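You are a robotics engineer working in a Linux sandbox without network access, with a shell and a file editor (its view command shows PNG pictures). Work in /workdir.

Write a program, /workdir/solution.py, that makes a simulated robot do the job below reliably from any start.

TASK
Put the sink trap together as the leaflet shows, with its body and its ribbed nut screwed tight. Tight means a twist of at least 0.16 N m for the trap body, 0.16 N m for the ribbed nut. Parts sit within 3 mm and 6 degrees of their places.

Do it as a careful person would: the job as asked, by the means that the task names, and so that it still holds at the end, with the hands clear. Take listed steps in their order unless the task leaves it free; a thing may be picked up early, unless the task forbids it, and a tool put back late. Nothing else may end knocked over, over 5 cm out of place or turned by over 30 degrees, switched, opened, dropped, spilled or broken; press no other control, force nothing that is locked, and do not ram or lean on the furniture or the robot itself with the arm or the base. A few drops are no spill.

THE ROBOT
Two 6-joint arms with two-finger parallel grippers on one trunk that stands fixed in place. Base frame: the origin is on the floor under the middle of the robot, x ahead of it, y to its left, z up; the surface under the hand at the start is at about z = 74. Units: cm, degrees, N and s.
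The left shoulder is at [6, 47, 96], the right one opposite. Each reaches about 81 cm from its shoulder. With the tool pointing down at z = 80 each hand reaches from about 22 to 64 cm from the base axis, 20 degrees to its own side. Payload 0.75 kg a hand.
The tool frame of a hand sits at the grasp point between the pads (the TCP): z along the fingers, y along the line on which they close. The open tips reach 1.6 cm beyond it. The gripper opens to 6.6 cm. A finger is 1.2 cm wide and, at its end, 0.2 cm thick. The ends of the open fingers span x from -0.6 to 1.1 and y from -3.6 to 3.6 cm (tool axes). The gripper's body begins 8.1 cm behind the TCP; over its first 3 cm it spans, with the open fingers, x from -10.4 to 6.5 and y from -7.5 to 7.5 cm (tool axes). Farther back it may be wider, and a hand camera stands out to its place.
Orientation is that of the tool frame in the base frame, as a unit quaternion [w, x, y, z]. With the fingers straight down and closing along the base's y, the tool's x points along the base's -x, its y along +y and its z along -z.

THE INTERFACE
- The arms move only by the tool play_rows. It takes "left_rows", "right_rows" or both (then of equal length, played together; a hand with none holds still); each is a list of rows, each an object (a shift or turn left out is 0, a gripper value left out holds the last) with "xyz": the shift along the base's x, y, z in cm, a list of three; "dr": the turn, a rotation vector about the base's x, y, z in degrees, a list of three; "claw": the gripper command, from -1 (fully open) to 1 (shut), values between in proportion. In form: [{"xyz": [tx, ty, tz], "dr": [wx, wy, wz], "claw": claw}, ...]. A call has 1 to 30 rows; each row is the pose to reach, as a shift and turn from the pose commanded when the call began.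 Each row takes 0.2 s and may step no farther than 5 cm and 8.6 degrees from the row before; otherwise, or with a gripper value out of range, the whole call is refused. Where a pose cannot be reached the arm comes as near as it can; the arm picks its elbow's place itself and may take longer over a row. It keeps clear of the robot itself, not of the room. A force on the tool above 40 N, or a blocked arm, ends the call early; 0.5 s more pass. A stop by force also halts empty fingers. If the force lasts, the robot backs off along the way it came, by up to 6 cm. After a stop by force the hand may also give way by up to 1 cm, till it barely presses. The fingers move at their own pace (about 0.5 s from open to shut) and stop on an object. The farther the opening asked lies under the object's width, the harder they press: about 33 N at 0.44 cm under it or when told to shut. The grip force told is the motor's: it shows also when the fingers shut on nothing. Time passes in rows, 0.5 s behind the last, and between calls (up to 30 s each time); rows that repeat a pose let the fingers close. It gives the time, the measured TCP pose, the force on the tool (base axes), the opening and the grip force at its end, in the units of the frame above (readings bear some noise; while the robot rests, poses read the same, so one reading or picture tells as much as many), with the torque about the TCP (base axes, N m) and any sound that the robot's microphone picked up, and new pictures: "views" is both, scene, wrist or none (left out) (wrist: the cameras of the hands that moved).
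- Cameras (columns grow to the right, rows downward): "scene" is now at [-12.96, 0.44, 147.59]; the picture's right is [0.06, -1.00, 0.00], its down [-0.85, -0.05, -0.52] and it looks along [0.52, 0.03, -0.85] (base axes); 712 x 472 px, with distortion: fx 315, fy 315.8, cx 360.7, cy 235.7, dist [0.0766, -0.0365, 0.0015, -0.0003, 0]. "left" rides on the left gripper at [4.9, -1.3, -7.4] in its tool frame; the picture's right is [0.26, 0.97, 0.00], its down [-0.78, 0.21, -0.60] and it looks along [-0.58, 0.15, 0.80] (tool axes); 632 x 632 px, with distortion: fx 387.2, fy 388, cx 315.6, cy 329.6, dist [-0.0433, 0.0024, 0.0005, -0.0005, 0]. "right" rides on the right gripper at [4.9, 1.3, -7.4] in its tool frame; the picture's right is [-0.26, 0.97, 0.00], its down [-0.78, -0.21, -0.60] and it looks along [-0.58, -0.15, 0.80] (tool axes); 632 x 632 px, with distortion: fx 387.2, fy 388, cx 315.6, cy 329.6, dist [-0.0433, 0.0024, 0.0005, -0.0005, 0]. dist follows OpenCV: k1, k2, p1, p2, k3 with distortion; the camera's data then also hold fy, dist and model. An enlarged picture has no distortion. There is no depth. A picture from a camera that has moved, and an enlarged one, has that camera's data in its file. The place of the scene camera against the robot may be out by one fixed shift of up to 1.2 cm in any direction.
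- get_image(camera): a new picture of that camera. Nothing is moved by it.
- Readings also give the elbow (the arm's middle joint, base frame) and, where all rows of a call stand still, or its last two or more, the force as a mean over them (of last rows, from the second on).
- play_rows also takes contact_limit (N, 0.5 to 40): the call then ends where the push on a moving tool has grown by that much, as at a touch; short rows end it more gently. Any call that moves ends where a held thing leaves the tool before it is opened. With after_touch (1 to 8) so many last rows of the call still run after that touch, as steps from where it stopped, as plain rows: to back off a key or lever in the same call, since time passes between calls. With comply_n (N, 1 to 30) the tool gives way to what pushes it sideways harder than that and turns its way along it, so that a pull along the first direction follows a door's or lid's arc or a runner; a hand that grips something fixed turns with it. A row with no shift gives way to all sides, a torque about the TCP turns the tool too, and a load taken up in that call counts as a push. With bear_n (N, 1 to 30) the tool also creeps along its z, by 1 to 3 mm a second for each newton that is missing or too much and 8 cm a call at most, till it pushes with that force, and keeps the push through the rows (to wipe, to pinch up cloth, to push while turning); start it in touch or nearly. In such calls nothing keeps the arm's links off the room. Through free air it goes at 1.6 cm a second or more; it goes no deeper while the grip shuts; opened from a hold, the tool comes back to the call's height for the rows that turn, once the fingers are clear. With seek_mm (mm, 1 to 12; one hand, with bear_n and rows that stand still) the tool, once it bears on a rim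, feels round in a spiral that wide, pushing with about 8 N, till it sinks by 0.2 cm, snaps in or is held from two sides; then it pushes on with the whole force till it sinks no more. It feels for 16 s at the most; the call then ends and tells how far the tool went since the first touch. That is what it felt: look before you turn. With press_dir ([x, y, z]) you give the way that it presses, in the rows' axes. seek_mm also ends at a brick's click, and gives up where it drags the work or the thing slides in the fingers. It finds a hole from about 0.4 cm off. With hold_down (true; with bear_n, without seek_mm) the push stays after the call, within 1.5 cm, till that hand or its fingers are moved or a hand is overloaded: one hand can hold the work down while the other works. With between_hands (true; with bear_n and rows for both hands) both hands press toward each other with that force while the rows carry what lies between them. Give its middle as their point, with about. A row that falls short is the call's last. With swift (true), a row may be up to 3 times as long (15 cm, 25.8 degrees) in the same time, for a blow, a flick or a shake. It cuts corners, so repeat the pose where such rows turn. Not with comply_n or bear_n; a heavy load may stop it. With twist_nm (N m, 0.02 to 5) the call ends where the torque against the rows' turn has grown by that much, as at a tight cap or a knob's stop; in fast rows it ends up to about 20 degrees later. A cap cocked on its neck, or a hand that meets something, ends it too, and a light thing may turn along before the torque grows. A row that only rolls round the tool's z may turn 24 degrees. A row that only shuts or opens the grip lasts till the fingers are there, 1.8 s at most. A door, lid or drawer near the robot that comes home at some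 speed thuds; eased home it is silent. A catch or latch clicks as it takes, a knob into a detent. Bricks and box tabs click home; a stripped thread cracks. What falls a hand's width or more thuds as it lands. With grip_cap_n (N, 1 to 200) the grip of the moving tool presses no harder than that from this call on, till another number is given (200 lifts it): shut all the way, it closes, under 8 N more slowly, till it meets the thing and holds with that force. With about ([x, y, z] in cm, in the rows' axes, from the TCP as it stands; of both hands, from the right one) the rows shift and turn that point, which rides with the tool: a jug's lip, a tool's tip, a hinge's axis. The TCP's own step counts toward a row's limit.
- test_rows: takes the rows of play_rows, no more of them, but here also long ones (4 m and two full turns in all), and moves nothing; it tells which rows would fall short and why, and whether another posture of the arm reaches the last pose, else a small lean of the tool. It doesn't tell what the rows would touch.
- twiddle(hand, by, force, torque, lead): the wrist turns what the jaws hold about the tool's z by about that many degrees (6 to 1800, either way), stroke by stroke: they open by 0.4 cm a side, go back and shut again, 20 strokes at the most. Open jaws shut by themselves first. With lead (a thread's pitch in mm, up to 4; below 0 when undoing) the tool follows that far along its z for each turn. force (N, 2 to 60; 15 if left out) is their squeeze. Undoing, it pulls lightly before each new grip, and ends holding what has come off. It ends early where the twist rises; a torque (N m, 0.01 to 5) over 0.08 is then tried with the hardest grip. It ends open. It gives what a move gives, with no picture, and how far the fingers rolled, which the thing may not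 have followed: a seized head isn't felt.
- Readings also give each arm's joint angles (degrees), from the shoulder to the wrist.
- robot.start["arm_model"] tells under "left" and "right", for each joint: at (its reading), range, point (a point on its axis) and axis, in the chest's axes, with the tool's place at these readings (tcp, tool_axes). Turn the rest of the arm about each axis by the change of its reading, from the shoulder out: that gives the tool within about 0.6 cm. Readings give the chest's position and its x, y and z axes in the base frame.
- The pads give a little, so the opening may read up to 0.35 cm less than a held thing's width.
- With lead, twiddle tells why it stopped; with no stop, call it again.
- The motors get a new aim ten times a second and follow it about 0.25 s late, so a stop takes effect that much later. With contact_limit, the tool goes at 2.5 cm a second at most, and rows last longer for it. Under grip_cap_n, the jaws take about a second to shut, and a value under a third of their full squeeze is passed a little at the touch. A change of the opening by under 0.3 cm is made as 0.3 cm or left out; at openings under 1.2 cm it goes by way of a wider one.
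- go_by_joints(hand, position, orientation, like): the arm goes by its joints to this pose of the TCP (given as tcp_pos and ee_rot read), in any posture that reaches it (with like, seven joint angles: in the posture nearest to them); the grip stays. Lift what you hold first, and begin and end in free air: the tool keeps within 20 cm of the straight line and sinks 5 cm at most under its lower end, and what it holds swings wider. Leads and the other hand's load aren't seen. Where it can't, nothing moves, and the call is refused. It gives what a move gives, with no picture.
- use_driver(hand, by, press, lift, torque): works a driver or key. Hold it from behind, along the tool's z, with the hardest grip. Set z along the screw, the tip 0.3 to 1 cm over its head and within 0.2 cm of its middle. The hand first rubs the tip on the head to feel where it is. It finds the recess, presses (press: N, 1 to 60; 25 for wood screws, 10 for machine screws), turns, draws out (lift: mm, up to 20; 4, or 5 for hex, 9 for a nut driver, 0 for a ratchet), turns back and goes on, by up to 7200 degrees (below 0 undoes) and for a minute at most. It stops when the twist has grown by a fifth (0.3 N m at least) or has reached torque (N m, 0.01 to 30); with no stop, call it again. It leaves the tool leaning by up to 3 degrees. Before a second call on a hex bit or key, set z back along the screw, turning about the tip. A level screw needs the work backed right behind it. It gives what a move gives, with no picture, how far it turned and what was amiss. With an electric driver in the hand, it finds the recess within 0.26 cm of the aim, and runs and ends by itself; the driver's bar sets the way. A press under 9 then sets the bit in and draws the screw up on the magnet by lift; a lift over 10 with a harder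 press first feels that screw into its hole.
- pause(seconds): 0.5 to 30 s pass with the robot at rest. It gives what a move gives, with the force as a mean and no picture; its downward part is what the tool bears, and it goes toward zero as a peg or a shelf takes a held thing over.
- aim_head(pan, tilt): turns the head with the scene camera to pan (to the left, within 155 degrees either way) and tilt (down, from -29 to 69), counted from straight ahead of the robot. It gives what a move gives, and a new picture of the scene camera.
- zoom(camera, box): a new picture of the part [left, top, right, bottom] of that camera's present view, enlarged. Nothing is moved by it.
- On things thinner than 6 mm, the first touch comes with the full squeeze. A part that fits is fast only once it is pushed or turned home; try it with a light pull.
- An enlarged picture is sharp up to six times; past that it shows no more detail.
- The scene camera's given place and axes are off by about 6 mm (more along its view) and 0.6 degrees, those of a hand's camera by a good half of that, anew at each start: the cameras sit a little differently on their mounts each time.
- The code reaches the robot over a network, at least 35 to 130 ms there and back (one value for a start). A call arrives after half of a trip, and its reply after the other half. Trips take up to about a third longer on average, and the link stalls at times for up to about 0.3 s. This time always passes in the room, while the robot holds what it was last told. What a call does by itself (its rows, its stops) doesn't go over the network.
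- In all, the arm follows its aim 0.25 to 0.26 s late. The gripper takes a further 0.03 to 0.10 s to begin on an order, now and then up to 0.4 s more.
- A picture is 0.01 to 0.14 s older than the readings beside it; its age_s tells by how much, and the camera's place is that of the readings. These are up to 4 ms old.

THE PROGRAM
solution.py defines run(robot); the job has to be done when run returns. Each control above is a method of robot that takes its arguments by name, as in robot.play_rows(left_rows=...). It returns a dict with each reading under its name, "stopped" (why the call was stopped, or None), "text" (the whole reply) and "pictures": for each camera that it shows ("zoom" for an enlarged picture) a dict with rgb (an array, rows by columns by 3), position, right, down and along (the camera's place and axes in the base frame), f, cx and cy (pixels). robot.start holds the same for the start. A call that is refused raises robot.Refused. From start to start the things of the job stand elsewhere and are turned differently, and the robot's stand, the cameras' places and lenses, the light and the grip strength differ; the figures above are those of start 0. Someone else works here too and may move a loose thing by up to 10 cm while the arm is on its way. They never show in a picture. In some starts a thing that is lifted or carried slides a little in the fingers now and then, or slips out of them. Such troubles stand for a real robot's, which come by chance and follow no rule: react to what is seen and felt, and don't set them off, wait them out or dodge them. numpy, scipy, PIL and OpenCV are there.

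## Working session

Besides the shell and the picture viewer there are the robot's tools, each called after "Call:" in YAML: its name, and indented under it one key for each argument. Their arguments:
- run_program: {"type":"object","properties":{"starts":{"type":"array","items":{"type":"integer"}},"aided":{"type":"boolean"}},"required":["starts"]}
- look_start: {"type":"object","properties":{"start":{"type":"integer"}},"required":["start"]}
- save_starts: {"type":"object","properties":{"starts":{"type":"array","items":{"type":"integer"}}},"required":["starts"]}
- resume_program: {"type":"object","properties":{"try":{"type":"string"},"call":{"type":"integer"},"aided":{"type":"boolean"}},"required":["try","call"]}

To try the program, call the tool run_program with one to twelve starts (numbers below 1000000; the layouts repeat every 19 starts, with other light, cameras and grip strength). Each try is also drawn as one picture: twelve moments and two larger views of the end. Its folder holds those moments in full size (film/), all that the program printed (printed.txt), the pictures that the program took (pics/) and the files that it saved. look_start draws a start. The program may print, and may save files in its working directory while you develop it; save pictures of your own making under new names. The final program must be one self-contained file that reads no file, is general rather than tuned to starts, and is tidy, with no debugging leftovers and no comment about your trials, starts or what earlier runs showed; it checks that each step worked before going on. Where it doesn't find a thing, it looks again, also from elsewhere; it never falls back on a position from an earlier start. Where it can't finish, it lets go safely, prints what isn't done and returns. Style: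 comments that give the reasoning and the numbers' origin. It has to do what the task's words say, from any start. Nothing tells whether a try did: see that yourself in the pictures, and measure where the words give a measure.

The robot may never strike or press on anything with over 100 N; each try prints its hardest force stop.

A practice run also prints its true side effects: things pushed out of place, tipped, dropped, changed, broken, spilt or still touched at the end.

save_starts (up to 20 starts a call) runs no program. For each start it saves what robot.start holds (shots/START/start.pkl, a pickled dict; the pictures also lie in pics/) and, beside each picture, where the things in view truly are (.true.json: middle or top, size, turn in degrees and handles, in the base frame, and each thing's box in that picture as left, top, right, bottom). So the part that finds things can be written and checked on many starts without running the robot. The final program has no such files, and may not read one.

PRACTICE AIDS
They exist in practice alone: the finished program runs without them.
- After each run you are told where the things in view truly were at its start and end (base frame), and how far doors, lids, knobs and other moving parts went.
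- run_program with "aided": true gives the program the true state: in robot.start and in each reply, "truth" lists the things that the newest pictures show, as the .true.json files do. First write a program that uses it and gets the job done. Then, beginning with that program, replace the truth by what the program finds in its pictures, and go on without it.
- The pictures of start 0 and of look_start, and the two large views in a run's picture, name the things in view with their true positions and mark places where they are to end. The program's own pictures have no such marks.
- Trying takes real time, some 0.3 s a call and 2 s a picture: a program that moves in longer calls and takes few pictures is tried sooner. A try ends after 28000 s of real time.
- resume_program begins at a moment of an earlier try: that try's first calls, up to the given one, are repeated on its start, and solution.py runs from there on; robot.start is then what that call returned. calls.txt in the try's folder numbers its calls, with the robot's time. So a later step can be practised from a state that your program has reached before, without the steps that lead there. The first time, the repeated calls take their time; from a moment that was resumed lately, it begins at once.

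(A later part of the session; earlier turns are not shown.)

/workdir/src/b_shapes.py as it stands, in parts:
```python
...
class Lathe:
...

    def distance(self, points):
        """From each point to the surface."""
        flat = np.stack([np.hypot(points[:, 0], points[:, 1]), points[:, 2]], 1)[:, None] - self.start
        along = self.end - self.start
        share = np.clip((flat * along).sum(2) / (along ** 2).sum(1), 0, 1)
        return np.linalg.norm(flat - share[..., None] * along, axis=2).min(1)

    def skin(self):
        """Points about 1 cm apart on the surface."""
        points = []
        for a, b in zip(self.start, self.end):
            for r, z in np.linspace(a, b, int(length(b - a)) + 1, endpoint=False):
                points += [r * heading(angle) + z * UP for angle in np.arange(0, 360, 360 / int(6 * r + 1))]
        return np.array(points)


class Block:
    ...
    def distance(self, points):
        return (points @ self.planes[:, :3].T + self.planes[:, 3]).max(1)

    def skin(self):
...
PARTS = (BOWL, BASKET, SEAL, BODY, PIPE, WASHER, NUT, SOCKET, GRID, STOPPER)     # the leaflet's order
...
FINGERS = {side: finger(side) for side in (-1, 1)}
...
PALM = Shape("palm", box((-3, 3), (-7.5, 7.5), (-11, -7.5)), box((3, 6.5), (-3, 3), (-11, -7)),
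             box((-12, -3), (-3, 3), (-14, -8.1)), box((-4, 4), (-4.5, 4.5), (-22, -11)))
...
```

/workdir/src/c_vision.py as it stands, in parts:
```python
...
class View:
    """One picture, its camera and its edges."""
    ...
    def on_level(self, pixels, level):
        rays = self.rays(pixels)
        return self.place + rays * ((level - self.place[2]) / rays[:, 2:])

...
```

```bash
cd /workdir; cat src/e_arm.py src/f_world.py; cat rec.py build.py mont.py
```

```text
# ------------------------------------------------------------------------------------------
# Moving.  The joints are waist, shoulder, elbow, forearm roll, wrist pitch and tool roll.
# ------------------------------------------------------------------------------------------
UPPER_ARM, FOREARM, HAND, CRANK = 30.59, 30.0, 19.97, 11.23     # from the robot's arm_model
# A moving joint trails its command by this much (half the gap between the two ways of coming).
FRICTION = np.array([0.22, 1.2, 0.38, 0.26, 0.38, 0.22])
# Inside the joints' ranges, and clear of the stretched elbow and the straight wrist.
LOWEST = np.array([-170, -95, 24, -168, 12, -172])
HIGHEST = np.array([170, 66, 170, 168, 120, 172])
MIRRORED = np.array([1, 0, 0, 1, 0, 1])     # the left arm reads these joints the other way round


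class Arm:
    """One arm.  Its poses and angles are the true ones as far as they are known, not the read."""

    def __init__(self, robot, side, belief):
        self.robot, self.side, self.belief = robot, side, belief
        self.sign = 1 if side == "left" else -1
        self.shoulder = np.array(robot.start["chest position"]) + [6, 47 * self.sign, 0]
        self.offset = belief.add(Angles(), [1.0, 1.5, 1.5, 2.5, 2.5, 2.5])      # true less read
        self.note(robot.start)
        self.command = self.read.copy()
        self.droop = np.zeros(6)            # command less reading, with the friction at nought
        self.trace = []
        self.load = None                    # the part that it holds

    def note(self, reply):
        def reading(name):
            return reply[f"{self.side}_{name}"]
        w, x, y, z = reading("ee_rot")
        axes = Rotation.from_quat([x, y, z, w]).as_matrix()
        # The angles and the quaternion are rounded to 0.1 degree and the place to 0.1 mm;
        # together they give the angles several times finer.
        told = np.array(reading("joint angles"))[[0, 1, 3, 4, 5, 6]] * np.where(MIRRORED, -self.sign, 1)
        tool, weights = self.tool(told), np.array([[8.0]] * 3 + [[1.0]] * 3)
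        miss = np.r_[reading("tcp_pos") - tool[:3, 3], turn_of(axes @ tool[:3, :3].T)]
        slope = self.jacobian(told, tool[:3, 3]) * weights
        self.read = told + np.linalg.solve(slope.T @ slope + np.eye(6), slope.T @ (miss * weights[:, 0]))
        self.read_pose = self.tool(self.read)
        self.force = np.array(reply.get(f"{self.side}_mean force", reading("force")), float)
        self.torque = np.array(reading("torque"), float)
        self.width = reading("gripper_width")
        self.stopped = reply.get("stopped")

    def chain(self, angles):
        """The tool's pose, and each joint's axis and a point on it."""
        waist = yaw(angles[0])
        fore = waist @ pitch(angles[1] + angles[2])
        rolled = fore @ yaw(angles[3])
        tool = rolled @ pitch(angles[4]) @ yaw(angles[5])
        elbow = self.shoulder + UPPER_ARM * (waist @ pitch(angles[1] + CRANK))[:, 2]
        wrist = elbow + FOREARM * fore[:, 2]
        return (pose(wrist + HAND * tool[:, 2], tool),
                np.array([UP, waist[:, 1], waist[:, 1], fore[:, 2], rolled[:, 1], tool[:, 2]]),
                np.array([self.shoulder, self.shoulder, elbow, wrist, wrist, wrist]))

    def tool(self, angles):
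        return self.chain(angles)[0]

    def solve(self, tool):
        """The angles for a pose of the tool, elbow up; out of reach, those of the stretched arm."""
        to_wrist = tool[:3, 3] - HAND * tool[:3, 2] - self.shoulder
        bend = np.arccos(min((to_wrist @ to_wrist - UPPER_ARM ** 2 - FOREARM ** 2)
                             / (2 * UPPER_ARM * FOREARM), 1.0))
        waist = bearing(to_wrist)
        shoulder = np.degrees(np.arctan2(length(to_wrist[:2]), to_wrist[2]) - np.arctan2(
            FOREARM * np.sin(bend), UPPER_ARM + FOREARM * np.cos(bend))) - CRANK
        elbow = np.degrees(bend) + CRANK
        rest = (yaw(waist) @ pitch(shoulder + elbow)).T @ tool[:3, :3]
        return np.r_[waist, shoulder, elbow, np.degrees([np.arctan2(rest[1, 2], rest[0, 2]),
                                                         np.arccos(np.clip(rest[2, 2], -1, 1)),
                                                         np.arctan2(rest[2, 1], -rest[2, 0])])]

    def freedom(self, angles):
        """How many degrees the angles are from the nearest limit."""
        read = angles - self.offset.value
        return min((read - LOWEST).min(), (HIGHEST - read).min())

    @property
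    def angles(self):
        return self.read + self.offset.value

    @property
    def pose(self):
        return self.tool(self.angles)

    def jacobian(self, angles, point):
        _, axes, origins = self.chain(angles)
        return np.r_[np.radians(np.cross(axes, point - origins)).T, axes.T]

    def slope(self, point, size):
        result = np.zeros((6, size))
        result[:, self.offset.slot] = self.jacobian(self.angles, point)
        return result

    def play(self, rows, **options):
        self.note(self.robot.play_rows(**{f"{self.side}_rows": rows}, **options))

    def send(self, commands, **options):
        """Command a list of angles, in rows that the robot takes.  False if it stopped early."""
        before, chain = self.read, [self.command]
        for command in commands:
            step = inverse(self.tool(chain[-1])) @ self.tool(command)
            count = int(max(length(step[:3, 3]) / 4.5, length(turn_of(step[:3, :3])) / 8)) + 1
            chain += list(np.linspace(chain[-1], command, count + 1)[1:])
        self.command = chain[-1]
        for first in range(0, len(chain) - 1, 30):
            start, *poses = [self.tool(command) for command in chain[first:first + 31]]
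            self.play([{"xyz": (at[:3, 3] - start[:3, 3]).tolist(),
                        "dr": turn_of(at[:3, :3] @ start[:3, :3].T).tolist()} for at in poses], **options)
            if self.stopped:        # the robot then commands the pose that it has got to
                self.command, self.droop = self.read.copy(), np.zeros(6)
                break
        # The offsets change a little with posture.
        self.belief.loosen(self.offset, 0.01 * np.sqrt(np.abs(self.read - before)[:3].sum()))
        return not self.stopped

    def follow(self, path, sinking=False, **options):
        """Go through a list of angles.  The command leads each moving joint by its friction, so
        that the joint itself keeps to the path.  In the end the lead is taken back, or the joint
        would creep on; with sinking, the joints that will lower the tool keep theirs."""
        goals = np.array(path) - self.offset.value
        ways = np.clip(np.diff(np.r_[[self.read], goals], axis=0) / 0.03, -1, 1)
        ways[-1] = np.clip((goals[-1] - np.r_[[self.read], goals][-4:][0]) / 0.03, -1, 1)
        commands = list(goals + self.droop + FRICTION * ways)
        kept = ways[-1] * sinking * (np.abs(self.sinking(path[-1])) > 0.1)
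        if not self.send(commands + commands[-1:] + [goals[-1] + self.droop + FRICTION * kept], **options):
            return False
        # Each move scatters by about as much as the droop changes, so half of a miss is put down to it.
        self.droop += (goals[-1] - self.read) * np.where(np.abs(goals[-1] - self.read) > 0.4, 0.9, 0.5)
        return True

    def sinking(self, angles):
        """How the joints turn for each cm that the tool sinks."""
        return self.solve(pose(-UP) @ self.tool(angles)) - angles

    def run_up(self, tool):
        """The end of a path that arrives with the joints already turning as they do in sinking."""
        end = self.solve(tool)
        back = np.clip(5 * self.sinking(end), -0.6, 0.6)
        return [end - back * share for share in (1, 1, 0.67, 0.33, 0)]

    def shift(self, steps, **options):
        """Rows that only shift: they scatter by 0.3 mm, rows that also turn by three times that."""
        self.command = self.solve(pose(steps[-1]) @ self.tool(self.command))
        self.play([{"xyz": [float(x) for x in step]} for step in steps], **options)
        if self.stopped:
            self.command, self.droop = self.read.copy(), np.zeros(6)

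    def as_read(self, step):
        """The shift that has to be commanded for a true one."""
        change = np.linalg.solve(self.jacobian(self.angles, self.pose[:3, 3]), np.r_[step, 0, 0, 0])
        return (self.jacobian(self.read, self.read_pose[:3, 3]) @ change)[:3]

    def glide(self, goal, point=(0, 0, 0), within=0.03, longest=1.0, give=0.45):
        """Sink in steps till a point of the tool frame is at goal, steering sideways on the way.
        Returns False if the tool stays behind its command by give (cm), which means that it bears."""
        behind = 0.0
        for _ in range(30):
            here = apply(self.pose, point)
            miss = goal - here
            across = np.cross(UP, heading(self.angles[0]))
            sideways = miss @ across
            if miss[2] > -0.08 and abs(sideways) < within:
                break
            step = miss * [1, 1, 0] * (1 if miss[2] < -0.08 else 0)
            step += across * (sideways * (abs(sideways) > 0.7 * within) - step @ across)
            step[2] = np.clip(miss[2], -np.clip(-0.4 * miss[2], 0.25, longest), 0)
            # The waist rests amid its friction; a brief extra shift takes it to the edge and over.
            nudge = across * np.sign(sideways) * 0.15 * (abs(sideways) > 0.7 * within)
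            step = self.as_read(step)
            self.shift([0.5 * step + nudge, step + nudge, step + nudge, step])
            behind = max(0.0, behind + apply(self.pose, point)[2] - here[2] - step[2])
            self.trace.append((miss, step, behind, self.force))
            if self.stopped or behind > give:
                return False
        return True

    def by_joints(self, start, end):
        """A path that turns all joints evenly, starting and ending gently."""
        far = length(self.tool(end)[:3, 3] - self.tool(start)[:3, 3])
        count = int(max(far / 2.2, np.abs(end - start).max() / 4.5)) + 2
        return [start + (end - start) * (1 - np.cos(np.pi * i / count)) / 2 for i in range(1, count + 1)]

    def straight(self, start, end, step=0.8):
        """A path on which the tool goes in a straight line between two poses."""
        shift, vector = end[:3, 3] - start[:3, 3], turn_of(end[:3, :3] @ start[:3, :3].T)
        count = int(max(length(shift) / step, length(vector) / 4)) + 1
        return [self.solve(about(start[:3, 3], vector * i / count, shift * i / count) @ start)
                for i in range(1, count + 1)]

    def open_to(self, width, **options):
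        self.play([{"claw": float(np.clip(1 - 2 * width / WIDEST, -1, 1))}] * 3, **options)


# ------------------------------------------------------------------------------------------
# The workplace: where things are, from the pictures.
# ------------------------------------------------------------------------------------------
TABLE, BOARD = 74.0, 74.8       # the board is 8 mm thick
STANDING = (1.0, 1.0, 0.02, 0.1, 0.1, 0.0)      # how well a part on the board is known at first


class World:
    def __init__(self, robot):
        self.robot, self.belief = robot, Belief()
        self.arms = [Arm(robot, side, self.belief) for side in ("left", "right")]
        for arm in self.arms:
            # The task gives the mounts' errors: some 3 mm and 0.3 degrees.
            arm.camera = self.belief.add(Camera(arm.side, robot.start["pictures"][arm.side], arm),
                                         [0.3, 0.3, 0.4, 0.3, 0.3, 0.3])
            arm.fingers = self.belief.add(Part(FINGERS[1], fingers_at(WIDEST), arm), 0.0)
        picture = robot.aim_head(pan=0, tilt=50)["pictures"]["scene"]
        self.scene = self.belief.add(Camera("scene", picture), [1.0, 1.0, 1.0, 0.7, 0.7, 0.7])
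        self.parts = {shape: self.belief.add(Part(shape), 0.0) for shape in PARTS}

    def other(self, arm):
        return self.arms[1 - self.arms.index(arm)]

    def picture(self, camera, points=None):
        """A new view from a camera: all of it, or enlarged round some points."""
        wide = camera.wide
        if points is None:
            view = View(self.robot.get_image(camera=camera.name)["pictures"][camera.name])
        else:
            wide.pose = camera.pose
            pixels, size = wide.project(points), np.array([wide.width, wide.height])
            low, high = np.clip(pixels.min(0), 0, size), np.clip(pixels.max(0), 0, size)
            half = size * np.clip(((high - low) / size).max(), 1 / 6, 1) / 2
            middle = np.clip((low + high) / 2, half, size - half)
            frame = np.r_[middle - half, middle + half].astype(int).tolist()
            view = View(self.robot.zoom(camera=camera.name, box=frame)["pictures"]["zoom"])
        view.camera = camera
        camera.place(view)
        return view

    def in_the_way(self, camera, part):
        """All that may hide a part from a camera."""
        things = [other.thing() for other in self.parts.values() if other.found and other is not part]
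        for arm in self.arms:
            if part is not arm.fingers:
                things.append(Thing(fingers_at(arm.width), arm.pose))
            if camera is not arm.camera:
                things.append(Thing([(PALM, np.eye(4))], arm.pose))
        return things

    def doubt(self, camera, part):
        """How the part's pose against the camera hangs on the belief, and its covariance."""
        middle, size = apply(part.pose, part.pivot), len(self.belief.cov)
        slope = part.slope(middle, size) - camera.slope(middle, size)
        return slope, slope @ self.belief.cov @ slope.T

    def measure(self, view, part, least=0.5):
        """Look for a part in a view near where it is believed to be, and learn from the fit."""
        camera = view.camera
        camera.place(view)
        thing = part.thing()
        sight = thing.middle - view.place
        # What the edges' noise doesn't cover: the models' sizes tell the distance to 0.5 %.
        floor = np.diag(np.square([0.01] * 3 + [0.3] * 3))
        floor[:3, :3] += 0.005 ** 2 * np.outer(sight, sight)
        locate(view, thing, self.in_the_way(camera, part), 2.5 * self.doubt(camera, part)[1] + 9 * floor)
        part.match, part.surprise = thing.match, 0.0
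        if thing.match < least or thing.seen < 6:
            return False
        normal, pull = thing.evidence
        normal = normal + 1e-6 * np.eye(6)
        fit, total = inverse(view.pose) @ thing.pose, np.zeros(len(self.belief.cov))
        for _ in range(3):      # the first errors are several degrees, so the update is iterated
            camera.place(view)
            slope, doubt = self.doubt(camera, part)
            evidence = pull + normal @ (part.thing().motion_to(view.pose @ fit) + slope @ total)
            blend = np.linalg.inv(np.eye(6) + normal @ (doubt + floor))
            part.surprise = np.linalg.solve(normal, evidence) @ blend @ evidence
            if part.surprise > 40 and not total.any():      # chance gives some 6, hardly ever 25
                return False
            gain = self.belief.cov @ slope.T @ blend
            self.belief.nudge(gain @ evidence - total)
            total = gain @ evidence
        cov = self.belief.cov - gain @ normal @ slope @ self.belief.cov
        self.belief.cov = (cov + cov.T) / 2
        return True
# ---- dev only: recorder / replayer
import pickle, os, time as _time
np.set_printoptions(precision=2,suppress=True,linewidth=220)
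class Rec:
    def __init__(s,robot):
        s.r=robot; s.start=robot.start; s.Refused=robot.Refused; s.log=[]; s.truth={}; s.n=0; s.keep('start',{},robot.start)
    def keep(s,name,kw,r):
        c=dict(r); c['pictures']={k:{a:b for a,b in p.items() if a!='rgb'} for k,p in r.get('pictures',{}).items()}
        s.log.append((name,kw,c))
        for t in r.get('truth') or []: s.truth[t['name'].split()[-1]]=dict(t,n=s.n)
    def __getattr__(s,name):
        def call(**kw):
            s.n+=1; r=getattr(s.r,name)(**kw); s.keep(name,kw,r); return r
        return call
    def save(s): pickle.dump(s.log,open('log.pkl','wb'))
def truepose(t):
    c=np.array(t['centre'])
    if not t['name'].endswith('body') or t['tilt']<45: return pose([c[0],c[1],t['foot_top_z'][0]])
    A=yaw(t['yaw'])@turn([90,0,0])@yaw(-11)
    return pose(c-A@[1.43,0,4],A)
import sys,glob
# python3 build.py [devfile]  -> solution.py
src=''.join(open(f).read() for f in sorted(glob.glob('/workdir/src/*.py')))
for f in sys.argv[1:]: src+='\n\n'+open(f).read()
open('/workdir/solution.py','w').write(src)
compile(src,'solution.py','exec'); print(len(src.split('\n')),'lines')
import cv2, numpy as np, sys
def mont(files, out, cols, scale=1.0, labels=None, crop=None):
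    ims=[]
    for i,f in enumerate(files):
        im=cv2.imread(f) if isinstance(f,str) else f.copy()
        if crop: im=im[crop[1]:crop[3],crop[0]:crop[2]].copy()
        if scale!=1: im=cv2.resize(im,None,fx=scale,fy=scale,interpolation=cv2.INTER_AREA if scale<1 else cv2.INTER_CUBIC)
        t=labels[i] if labels else (f.split('/')[-1][:-4] if isinstance(f,str) else str(i))
        cv2.putText(im,str(t),(3,14),0,0.5,(0,255,255),1)
        ims.append(im)
    H=max(i.shape[0] for i in ims); W=max(i.shape[1] for i in ims)
    rows=(len(ims)+cols-1)//cols
    M=np.zeros((rows*H,cols*W,3),np.uint8)
    for k,im in enumerate(ims):
        M[k//cols*H:k//cols*H+im.shape[0],k%cols*W:k%cols*W+im.shape[1]]=im
    cv2.imwrite(out,M)
if __name__=='__main__':
    mont(sys.argv[4:],sys.argv[1],int(sys.argv[2]),float(sys.argv[3]))
```

```bash
cd /workdir; cat p1.py p2.py; ls runs runs/018*; ls start0/pics shots/0 shots/0/pics; cat shots/0/pics/000_scene.true.json | head -60
```

```text
def run(robot):
    robot=Rec(robot)
    try: print('read ok',os.path.exists('/workdir/NOTES.md'),os.getcwd()); probe(robot)
    finally: robot.save()
def probe(robot):
    W=World(robot)
    for a in W.arms:
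        a.follow(a.by_joints(a.goal,a.solve(pose([30,36*a.sign,105],DOWN))))
    v=W.picture(W.scene); T=robot.truth; c=np.array(T['board']['centre'])
    for y in (-33,-11,11,33):
        W.picture(W.scene,np.array([[c[0]+dx,c[1]+y+dy,z] for dx in(-19,19) for dy in(-13,13) for z in (74,80)]))
    for s,p in W.parts.items():
        if s.name in T: p.local=truepose(T[s.name]); p.found=True; W.belief.forget(p,[.05,.05,.02,.1,.1,.1] if s is not BODY else [.15]*3+[2]*3)
    for a in W.arms:
        for k,(x,y,z,al,ya) in enumerate(((38,22,92,15,-35),(42,8,90,30,-50),(44,25,87,0,30),(36,0,98,30,-55),(48,18,88,30,0),(40,12,88,0,-120))):
            x+=(c[0]-43)*.4
            tool=pose([x,y*a.sign,z],yaw(ya*a.sign)@pitch(-al)@DOWN); ru=a.run_up(tool)
            if a.freedom(ru[-1])<0: continue
            a.follow(a.by_joints(a.goal,ru[0])+ru); e=a.pose[:3,3]-tool[:3,3]
            ru=a.run_up(tool); a.follow(ru); e2=a.pose[:3,3]-tool[:3,3]
            v=W.picture(a.camera); out=[]
            if k==0: W.measure(v,a.fingers); out.append(f'fing {a.fingers.match:.2f}')
            ps=sorted([p for p in W.parts.values() if p.found and v.shows(v.project(apply(p.pose,p.pivot)),25)[0]],key=lambda p:length(apply(p.pose,p.pivot)-v.place))
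            for p in ps:
                ok=W.measure(v,p); out.append(f'{p.shape.name[:3]}{"+" if ok else "-"}{p.match:.2f}/{p.surprise:.0f}')
            print(a.side[0],k,e,e2,*out,file=open('out.txt','a'))
        print(a.side,a.offset.value,a.slack.value,file=open('out.txt','a'))
        a.follow(a.by_joints(a.goal,a.solve(pose([30,36*a.sign,105],DOWN))))
def run(robot):
    robot=Rec(robot); W=World(robot); a=W.arms[0]; rng=np.random.default_rng(0); f=open('out.txt','w')
    pt=np.array([1.5,0,2.6])
    for base in (pose([35,3,90],yaw(-55)@pitch(-30)@DOWN),pose([35,3,100],yaw(-55)@pitch(-30)@DOWN),pose([33,6,90],yaw(-55)@DOWN),pose([45,20,90],yaw(0)@pitch(-25)@DOWN)):
        ru=a.run_up(pose([0,0,1.5])@base); a.follow(a.by_joints(a.angles,ru[0])+ru,sinking=True); print('arrive',a.pose[:3,3]-base[:3,3],a.sinking(a.angles),file=f)
        A=yaw(a.angles[0])
        for k in range(5):
            tool=pose(rng.uniform(-.15,.15,3))@base
            a.follow(a.run_up(pose([0,0,1.5])@tool),sinking=True); a.trace=[]; g=apply(tool,pt)
            ok=a.glide(g,pt); e=(g-apply(a.pose,pt))@A
            a.shift([a.as_read([0,0,-.25]),a.as_read([0,0,-.5])]); e2=(g-apply(a.pose,pt))@A
            print(ok,*['%.0f,%.0f,%.0f(%.0f)'%(*(100*m@A),100*b) for m,s,b,F in a.trace],'END %.0f,%.0f,%.0f'%(*(100*e),),'PUSH %.0f,%.0f,%.0f'%(*(100*e2),),'rot %.1f'%length(turn_of(tool[:3,:3]@a.pose[:3,:3].T)),np.array([t[3][2] for t in a.trace]).round(1),file=f)
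    robot.save()
runs:
002_start0
003_start0
004_start0
005_start17
006_start13
007_start0
007_start1
007_start26
007_start30
008_start0
009_start6
010_start19
010_start20
011_start21
012_start21
013_start38
013_start57
014_start21
015_start19
016_start19
017_start19
018_start19

runs/018_start19:
calls.txt
film
film.png
log.pkl
out.txt
pics
printed.txt
solution.py
shots/0:
pics
start.pkl

shots/0/pics:
000_left.json
000_left.png
000_left.true.json
000_right.json
000_right.png
000_right.true.json
000_scene.json
000_scene.png
000_scene.true.json

start0/pics:
000_left.json
000_left.png
000_right.json
000_right.png
000_scene.json
000_scene.png
{"time_s": 0.0, "things": [{"name": "dirt basket", "centre": [37.0, 23.5, 78.2], "size": [4.2, 4.2, 6.8], "yaw": -110.0, "tilt": 0, "foot_top_z": [74.8, 81.6], "box": [274, 198, 292, 220]}, {"name": "trap seal", "centre": [29.5, 11.5, 75.8], "size": [5.8, 5.8, 0.4], "yaw": -90.0, "tilt": 0, "foot_top_z": [75.6, 76.0], "box": [314, 228, 336, 248]}, {"name": "inlet pipe", "centre": [50.6, 2.9, 79.0], "size": [3.2, 3.2, 8.5], "yaw": 33.0, "tilt": 0, "foot_top_z": [74.8, 83.3], "box": [356, 156, 368, 185]}, {"name": "pipe washer", "centre": [29.5, -18.5, 75.9], "size": [3.9, 3.9, 0.6], "yaw": -90.0, "tilt": 0, "foot_top_z": [75.6, 76.2], "box": [432, 237, 447, 250]}, {"name": "waste socket", "centre": [49.8, -4.6, 76.8], "size": [5.6, 5.6, 4.0], "yaw": 69.0, "tilt": 0, "foot_top_z": [74.8, 78.8], "box": [378, 167, 398, 188]}, {"name": "waste grid", "centre": [39.1, -20.7, 75.7], "size": [6.0, 6.0, 1.8], "yaw": 122.0, "tilt": 0, "foot_top_z": [74.8, 76.6], "box": [434, 203, 457, 221]}, {"name": "waste stopper", "centre": [40.8, -41.9, 76.4], "size": [3.4, 3.4, 3.3], "yaw": 60.0, "tilt": 0, "foot_top_z": [74.8, 78.1], "box": [516, 205, 531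, 219]}, {"name": "trap body", "centre": [37.2, 7.7, 77.4], "size": [8.8, 5.9, 8.0], "yaw": -85.0, "tilt": 90, "foot_top_z": [73.7, 81.1], "box": [325, 192, 358, 227]}, {"name": "ribbed nut", "centre": [48.6, -31.0, 75.9], "size": [5.0, 5.0, 2.2], "yaw": 177.0, "tilt": 0, "foot_top_z": [74.8, 77.0], "box": [468, 179, 489, 197]}, {"name": "trap bowl", "centre": [42.0, -3.5, 77.6], "size": [5.8, 5.8, 5.6], "yaw": -90.0, "tilt": 0, "foot_top_z": [74.8, 80.4], "box": [372, 185, 394, 212]}, {"name": "prep board", "centre": [38.0, -3.5, 74.8], "size": [86.0, 32.0, 1.6], "yaw": -90.0, "tilt": 0, "foot_top_z": [74.0, 75.6], "box": [211, 166, 557, 278]}, {"name": "leaflet", "centre": [67.9, 5.2, 87.3], "size": [42.0, 19.3, 26.5], "yaw": -92.0, "tilt": 0, "foot_top_z": [74.0, 100.5], "box": [280, 44, 439, 168]}]}
```

View /workdir/start0/pics/000_scene.png

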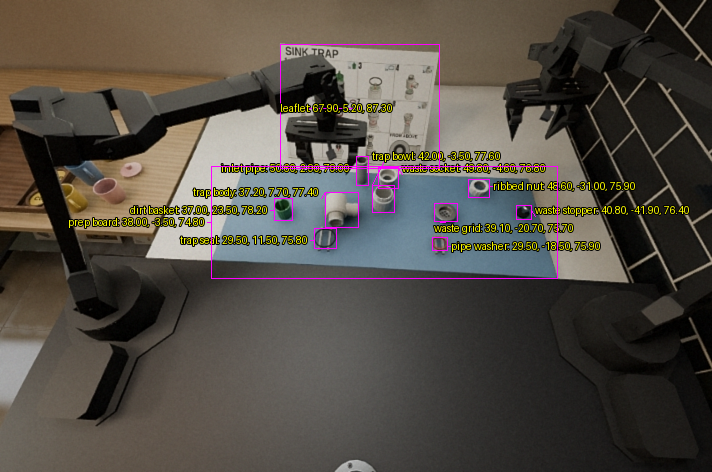

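```bash
cd /workdir; ls v | head -80; ls runs/002_start0/pics runs/003_start0/pics | head -60; python3 - <<'E'
import json
for s in range(19):
    T={}
    for c in('left','right','scene'):
        for t in json.load(open(f'shots/{s}/pics/000_{c}.true.json'))['things']: T[t['name'].split()[-1]]=t
    print(s,' '.join(f"{k[:3]}{T[k]['centre'][0]:.0f},{T[k]['centre'][1]:.0f}" + (f"/{T[k]['yaw']:.0f}" if k=='body' else '') for k in ('board','bowl','basket','body','pipe','nut','socket','grid','stopper','leaflet') if k in T))
E
```

```text
m1.png
m2.png
runs/002_start0/pics:
000_left.json
000_left.png
000_right.json
000_right.png
000_scene.json
000_scene.png
001_scene.json
001_scene.png
002_scene.json
002_scene.png
003_zoom.json
003_zoom.png

runs/003_start0/pics:
000_left.json
000_left.png
000_right.json
000_right.png
000_scene.json
000_scene.png
001_left.json
001_left.png
002_left.json
002_left.png
003_left.json
003_left.png
004_left.json
004_left.png
007_scene.json
007_scene.png
008_zoom.json
008_zoom.png
009_zoom.json
009_zoom.png
010_zoom.json
010_zoom.png
011_zoom.json
011_zoom.png
012_zoom.json
012_zoom.png
013_zoom.json
013_zoom.png
016_left.json
016_left.png
017_zoom.json
017_zoom.png
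021_left.json
021_left.png
022_zoom.json
022_zoom.png
025_left.json
025_left.png
026_zoom.json
026_zoom.png
030_left.json
030_left.png
031_zoom.json
031_zoom.png
034_left.json
0 boa38,-4 bow42,-4 bas37,24 bod37,8/-85 pip51,3 nut49,-31 soc50,-5 gri39,-21 sto41,-42 lea68,5
1 boa38,2 bow42,2 bas46,9 bod49,17/6 pip51,40 nut28,-30 soc52,-28 gri30,1 sto30,-21 lea68,0
2 boa43,-8 bow47,-8 bas40,23 bod56,22/-147 pip56,-3 nut44,-39 soc42,-48 gri55,-39 sto35,-15 lea71,-17
3 boa43,-8 bow47,-8 bas53,4 bod38,26/-127 pip56,28 nut55,-16 soc35,-6 gri33,-43 sto49,-23 lea73,-3
4 boa43,2 bow47,2 bas37,33 bod56,32/51 pip43,10 nut44,-42 soc52,-26 gri34,1 sto54,-9 lea72,0
5 boa43,-4 bow47,-4 bas40,-6 bod47,10/162 pip52,38 nut32,-26 soc52,-15 gri53,-34 sto38,-37
6 boa43,2 bow47,2 bas38,34 bod48,21/-71 pip56,39 nut38,-2 soc50,-37 gri52,-22 sto47,-6 lea72,9
7 boa38,2 bow42,2 bas42,32 bod51,39/83 pip31,6 nut30,-39 soc42,-8 gri46,-27 sto35,-25
8 boa48,-8 bow52,-8 bas56,32 bod51,1/-22 pip63,26 nut38,-13 soc48,-40 gri38,-46 sto38,-29
9 boa43,-4 bow47,-4 bas48,5 bod54,29/-180 pip37,30 nut32,-28 soc33,-36 gri35,-8 sto57,-33 lea73,6
10 boa43,-4 bow47,-4 bas59,24 bod34,26/136 pip53,3 nut34,-5 soc36,-41 gri35,-30 sto49,-11 lea72,-10
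11 boa38,-4 bow42,-4 bas30,19 bod56,30/23 pip46,8 nut35,-31 soc45,-12 gri34,-1 sto41,-22 lea69,-3
12 boa43,2 bow47,2 bas58,33 bod45,23/86 pip54,12 nut48,-31 soc49,-9 gri43,-41 sto36,-21
13 boa43,-4 bow47,-4 bas44,20 bod48,30/66 pip52,5 nut39,-9 soc38,-28 gri46,-37 sto56,-30 lea71,-9
14 boa38,2 bow42,2 bas40,35 bod39,23/-139 pip42,9 nut39,-16 soc50,-3 gri51,8 sto33,-40 lea67,-0
15 boa43,-8 bow47,-8 bas31,16 bod54,14/-36 pip57,26 nut54,-6 soc55,-20 gri46,-32 sto42,-23 lea71,-3
16 boa53,2 bow57,2 bas46,31 bod56,22/16 pip68,35 nut44,-3 soc45,-32 gri62,-12 sto52,-20
17 boa38,2 bow42,2 bas49,38 bod41,21/-33 pip37,36 nut29,-33 soc29,-7 gri41,-18 sto42,-32 lea68,9
18 boa43,-4 bow47,-4 bas39,35 bod44,22/13 pip39,2 nut48,-21 soc45,10 gri50,-40 sto37,-35 lea73,4
```

View /workdir/runs/002_start0/pics/003_zoom.png

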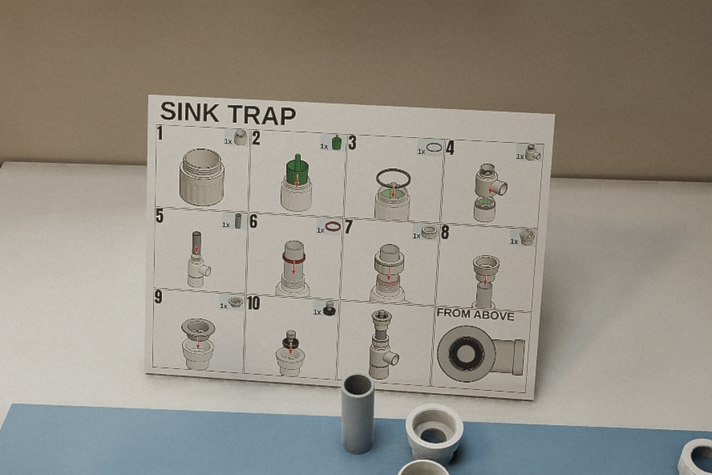

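```bash
cd /workdir; python3 mont.py v/m1.png 2 1 runs/010_start19/pics/00[6-9]_zoom.png; ls runs/010_start19/pics | head -30; cat runs/010_start19/calls.txt | head -20
```

```text
000_left.json
000_left.png
000_right.json
000_right.png
000_scene.json
000_scene.png
001_scene.json
001_scene.png
005_scene.json
005_scene.png
006_zoom.json
006_zoom.png
007_zoom.json
007_zoom.png
008_zoom.json
008_zoom.png
009_zoom.json
009_zoom.png
013_left.json
013_left.png
017_left.json
017_left.png
021_left.json
021_left.png
025_left.json
025_left.png
029_left.json
029_left.png
035_left.json
035_left.png
1 1.1 s aim_head
2 5.1 s play_rows
3 7.6 s play_rows
4 7.7 s get_image
5 7.7 s zoom
6 7.8 s zoom
7 7.8 s zoom
8 7.9 s zoom
9 12.4 s play_rows
10 14.8 s play_rows
11 14.8 s get_image
12 19.8 s play_rows
13 22.2 s play_rows
14 22.2 s get_image
15 29.0 s play_rows
16 31.3 s play_rows
17 31.4 s get_image
18 37.8 s play_rows
19 40.2 s play_rows
20 40.2 s get_image
```

View /workdir/v/m1.png

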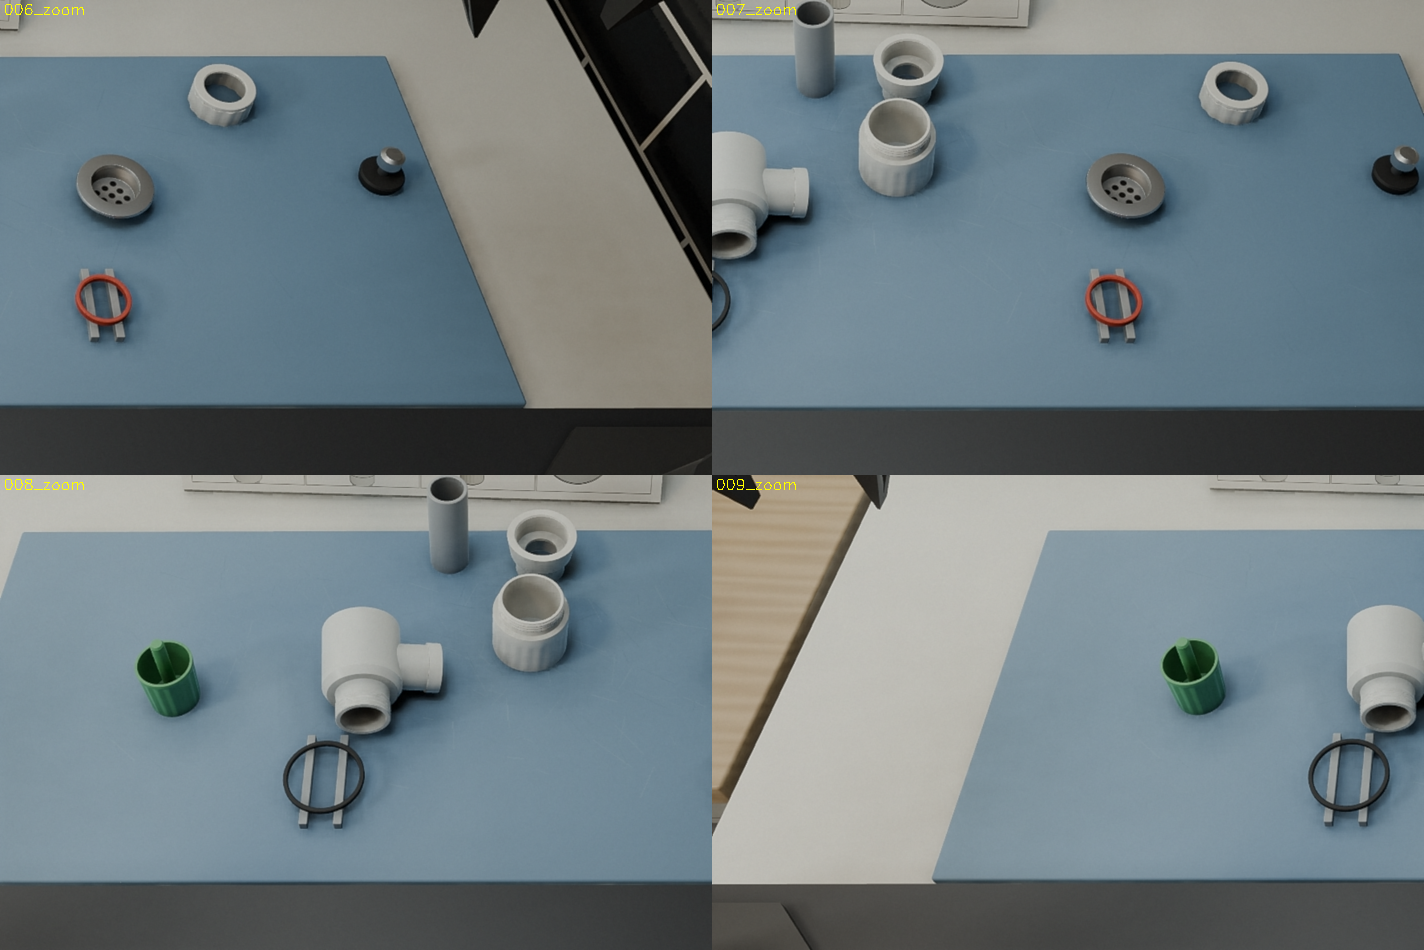

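```bash
cd /workdir; python3 - <<'E'
import re
s=open('src/b_shapes.py').read()
old=s[s.index('    def distance(self, points):\n        """From each point to the surface."""'):s.index('    def skin(self):\n        """Points about 1 cm')]
s=s.replace(old,'''    def distance(self, points):
        """From each point to the cylinder round the solid."""
        return np.maximum(np.hypot(points[:, 0], points[:, 1]) - self.radius,
                          np.maximum(self.low - points[:, 2], points[:, 2] - self.high))

''')
open('src/b_shapes.py','w').write(s)
E
cat runs/018_start19/out.txt | cut -c1-260 | head -14; python3 - <<'E'
import json,numpy as np,cv2
exec(open('/workdir/src/a_geom.py').read()+open('/workdir/src/b_shapes.py').read()+open('/workdir/src/c_vision.py').read())
j=json.load(open('/workdir/runs/002_start0/pics/003_zoom.json')); print(j)
j['rgb']=cv2.imread('/workdir/runs/002_start0/pics/003_zoom.png')
v=View(j)
print(v.on_level([[146,374],[535,400]],74.3), v.on_level([[148,95],[555,114]],100.5))
print([len(s.skin) for s in PARTS],len(PALM.skin),len(FINGERS[1].skin))
E
```

```text
arrive [-0.19  0.14  0.96] [ 0.    0.88  0.74 -0.03 -1.62  0.03]
True 17,-3,-116(0) 8,1,-69(5) 2,1,-46(1) -3,-2,-18(3) END -12,-1,-2 PUSH -8,0,37 rot 0.5 [2.7 3.7 3.3 3.3]
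True 10,-9,-148(0) -5,4,-82(0) 7,-4,-48(0) 1,-0,-17(2) END -1,2,-2 PUSH -11,3,37 rot 0.3 [3.8 4.4 3.4 3.5]
True -3,-1,-149(0) 15,-1,-84(0) 12,-1,-29(0) END 8,-1,-1 PUSH -6,-3,42 rot 0.4 [4.2 2.8 2.5]
True 2,4,-149(0) 7,-13,-86(0) 4,7,-50(0) 1,-4,-15(0) END -3,1,-0 PUSH -15,2,32 rot 0.1 [3.1 3.4 3.2 2.7]
True 4,1,-132(22) 4,-2,-101(7) -12,-3,-46(0) 8,5,-14(8) 6,-5,-8(0) END 9,-2,17 PUSH 2,-2,57 rot 0.4 [3.9 4.  3.9 2.3 1.5]
arrive [0.34 0.02 1.46] [ 0.    0.33  1.45  0.06 -1.78 -0.09]
True 1,-4,-153(0) 4,4,-86(12) 6,-7,-64(1) -8,12,-27(0) 2,-14,10(0) 7,4,11(0) 5,-4,18(0) 5,9,19(0) 7,-10,22(0) 7,9,23(0) 6,-9,25(0) 7,9,27(0) 8,-6,31(0) 7,7,31(0) END 7,-0,35 PUSH 4,-1,50 rot 0.2 [ 3.1  5.   3.9  4.1  3.7  1.9  2.1  2.6 -0.1  2.8  1.5  1.3  0.8
True 3,3,-157(0) -5,-20,-87(0) -1,14,-50(0) 1,-8,-21(0) 7,14,7(0) 9,-13,12(0) 10,10,17(0) 10,-8,18(0) 11,7,25(0) 14,-7,27(0) 14,9,30(0) 13,-10,30(0) 14,11,32(0) 15,-7,33(0) 12,9,34(0) 14,-11,37(0) 14,6,37(0) 15,-5,40(0) 16,9,43(1) 14,-9,42(0) 14,15,43(0) 15,-7
True 8,-3,-144(0) -6,12,-77(3) 1,-11,-49(5) 5,7,-26(7) -1,-10,-3(5) -3,12,2(0) -3,-15,6(0) END -0,2,10 PUSH -4,2,35 rot 0.1 [2.  2.5 3.2 3.3 3.3 3.7 3.7]
True -11,3,-157(0) 10,-6,-84(15) -6,9,-65(3) 4,-12,-27(12) -2,13,-11(9) 1,-10,3(0) 4,8,15(0) 7,-7,17(0) 6,6,22(0) 6,-7,23(0) 11,15,26(0) 7,-16,29(0) 9,7,31(0) 10,-7,33(0) 7,14,33(0) 7,-12,34(0) 6,4,38(0) 5,-11,38(0) 8,14,40(0) 8,-6,42(0) 8,8,44(0) 7,-9,45(0) 7
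True 18,1,-143(0) 7,-3,-68(4) -6,-0,-45(20) -14,-1,-36(6) END -1,-0,3 PUSH 5,1,50 rot 0.6 [1.3 1.4 3.7 3.7]
arrive [0.17 0.09 1.65] [-0.    0.55  1.05  0.   -1.6  -0.02]
True -3,4,-150(1) 9,-12,-91(0) 4,9,-48(14) -1,-6,-37(13) -4,3,-11(4) END 3,-1,9 PUSH -6,-1,41 rot 0.4 [3.2 3.8 3.3 4.2 1.3]
{'position': [-10.68, 0.52, 150.81], 'right': [0.0519, -0.9987, 0.0], 'down': [-0.6161, -0.032, -0.787], 'along': [0.786, 0.0408, -0.6169], 'f': 941.7, 'cx': 357.8, 'cy': 224.9, 'age_s': 0.027}
[[ 59.14708253  27.38399691  74.3       ]
 [ 57.60232015 -14.82168795  74.3       ]] [[ 74.37170276  27.01591669 100.5       ]
 [ 72.75463348 -15.27039381 100.5       ]]
[320, 199, 136, 497, 180, 90, 119, 203, 175, 70] 800 121
```

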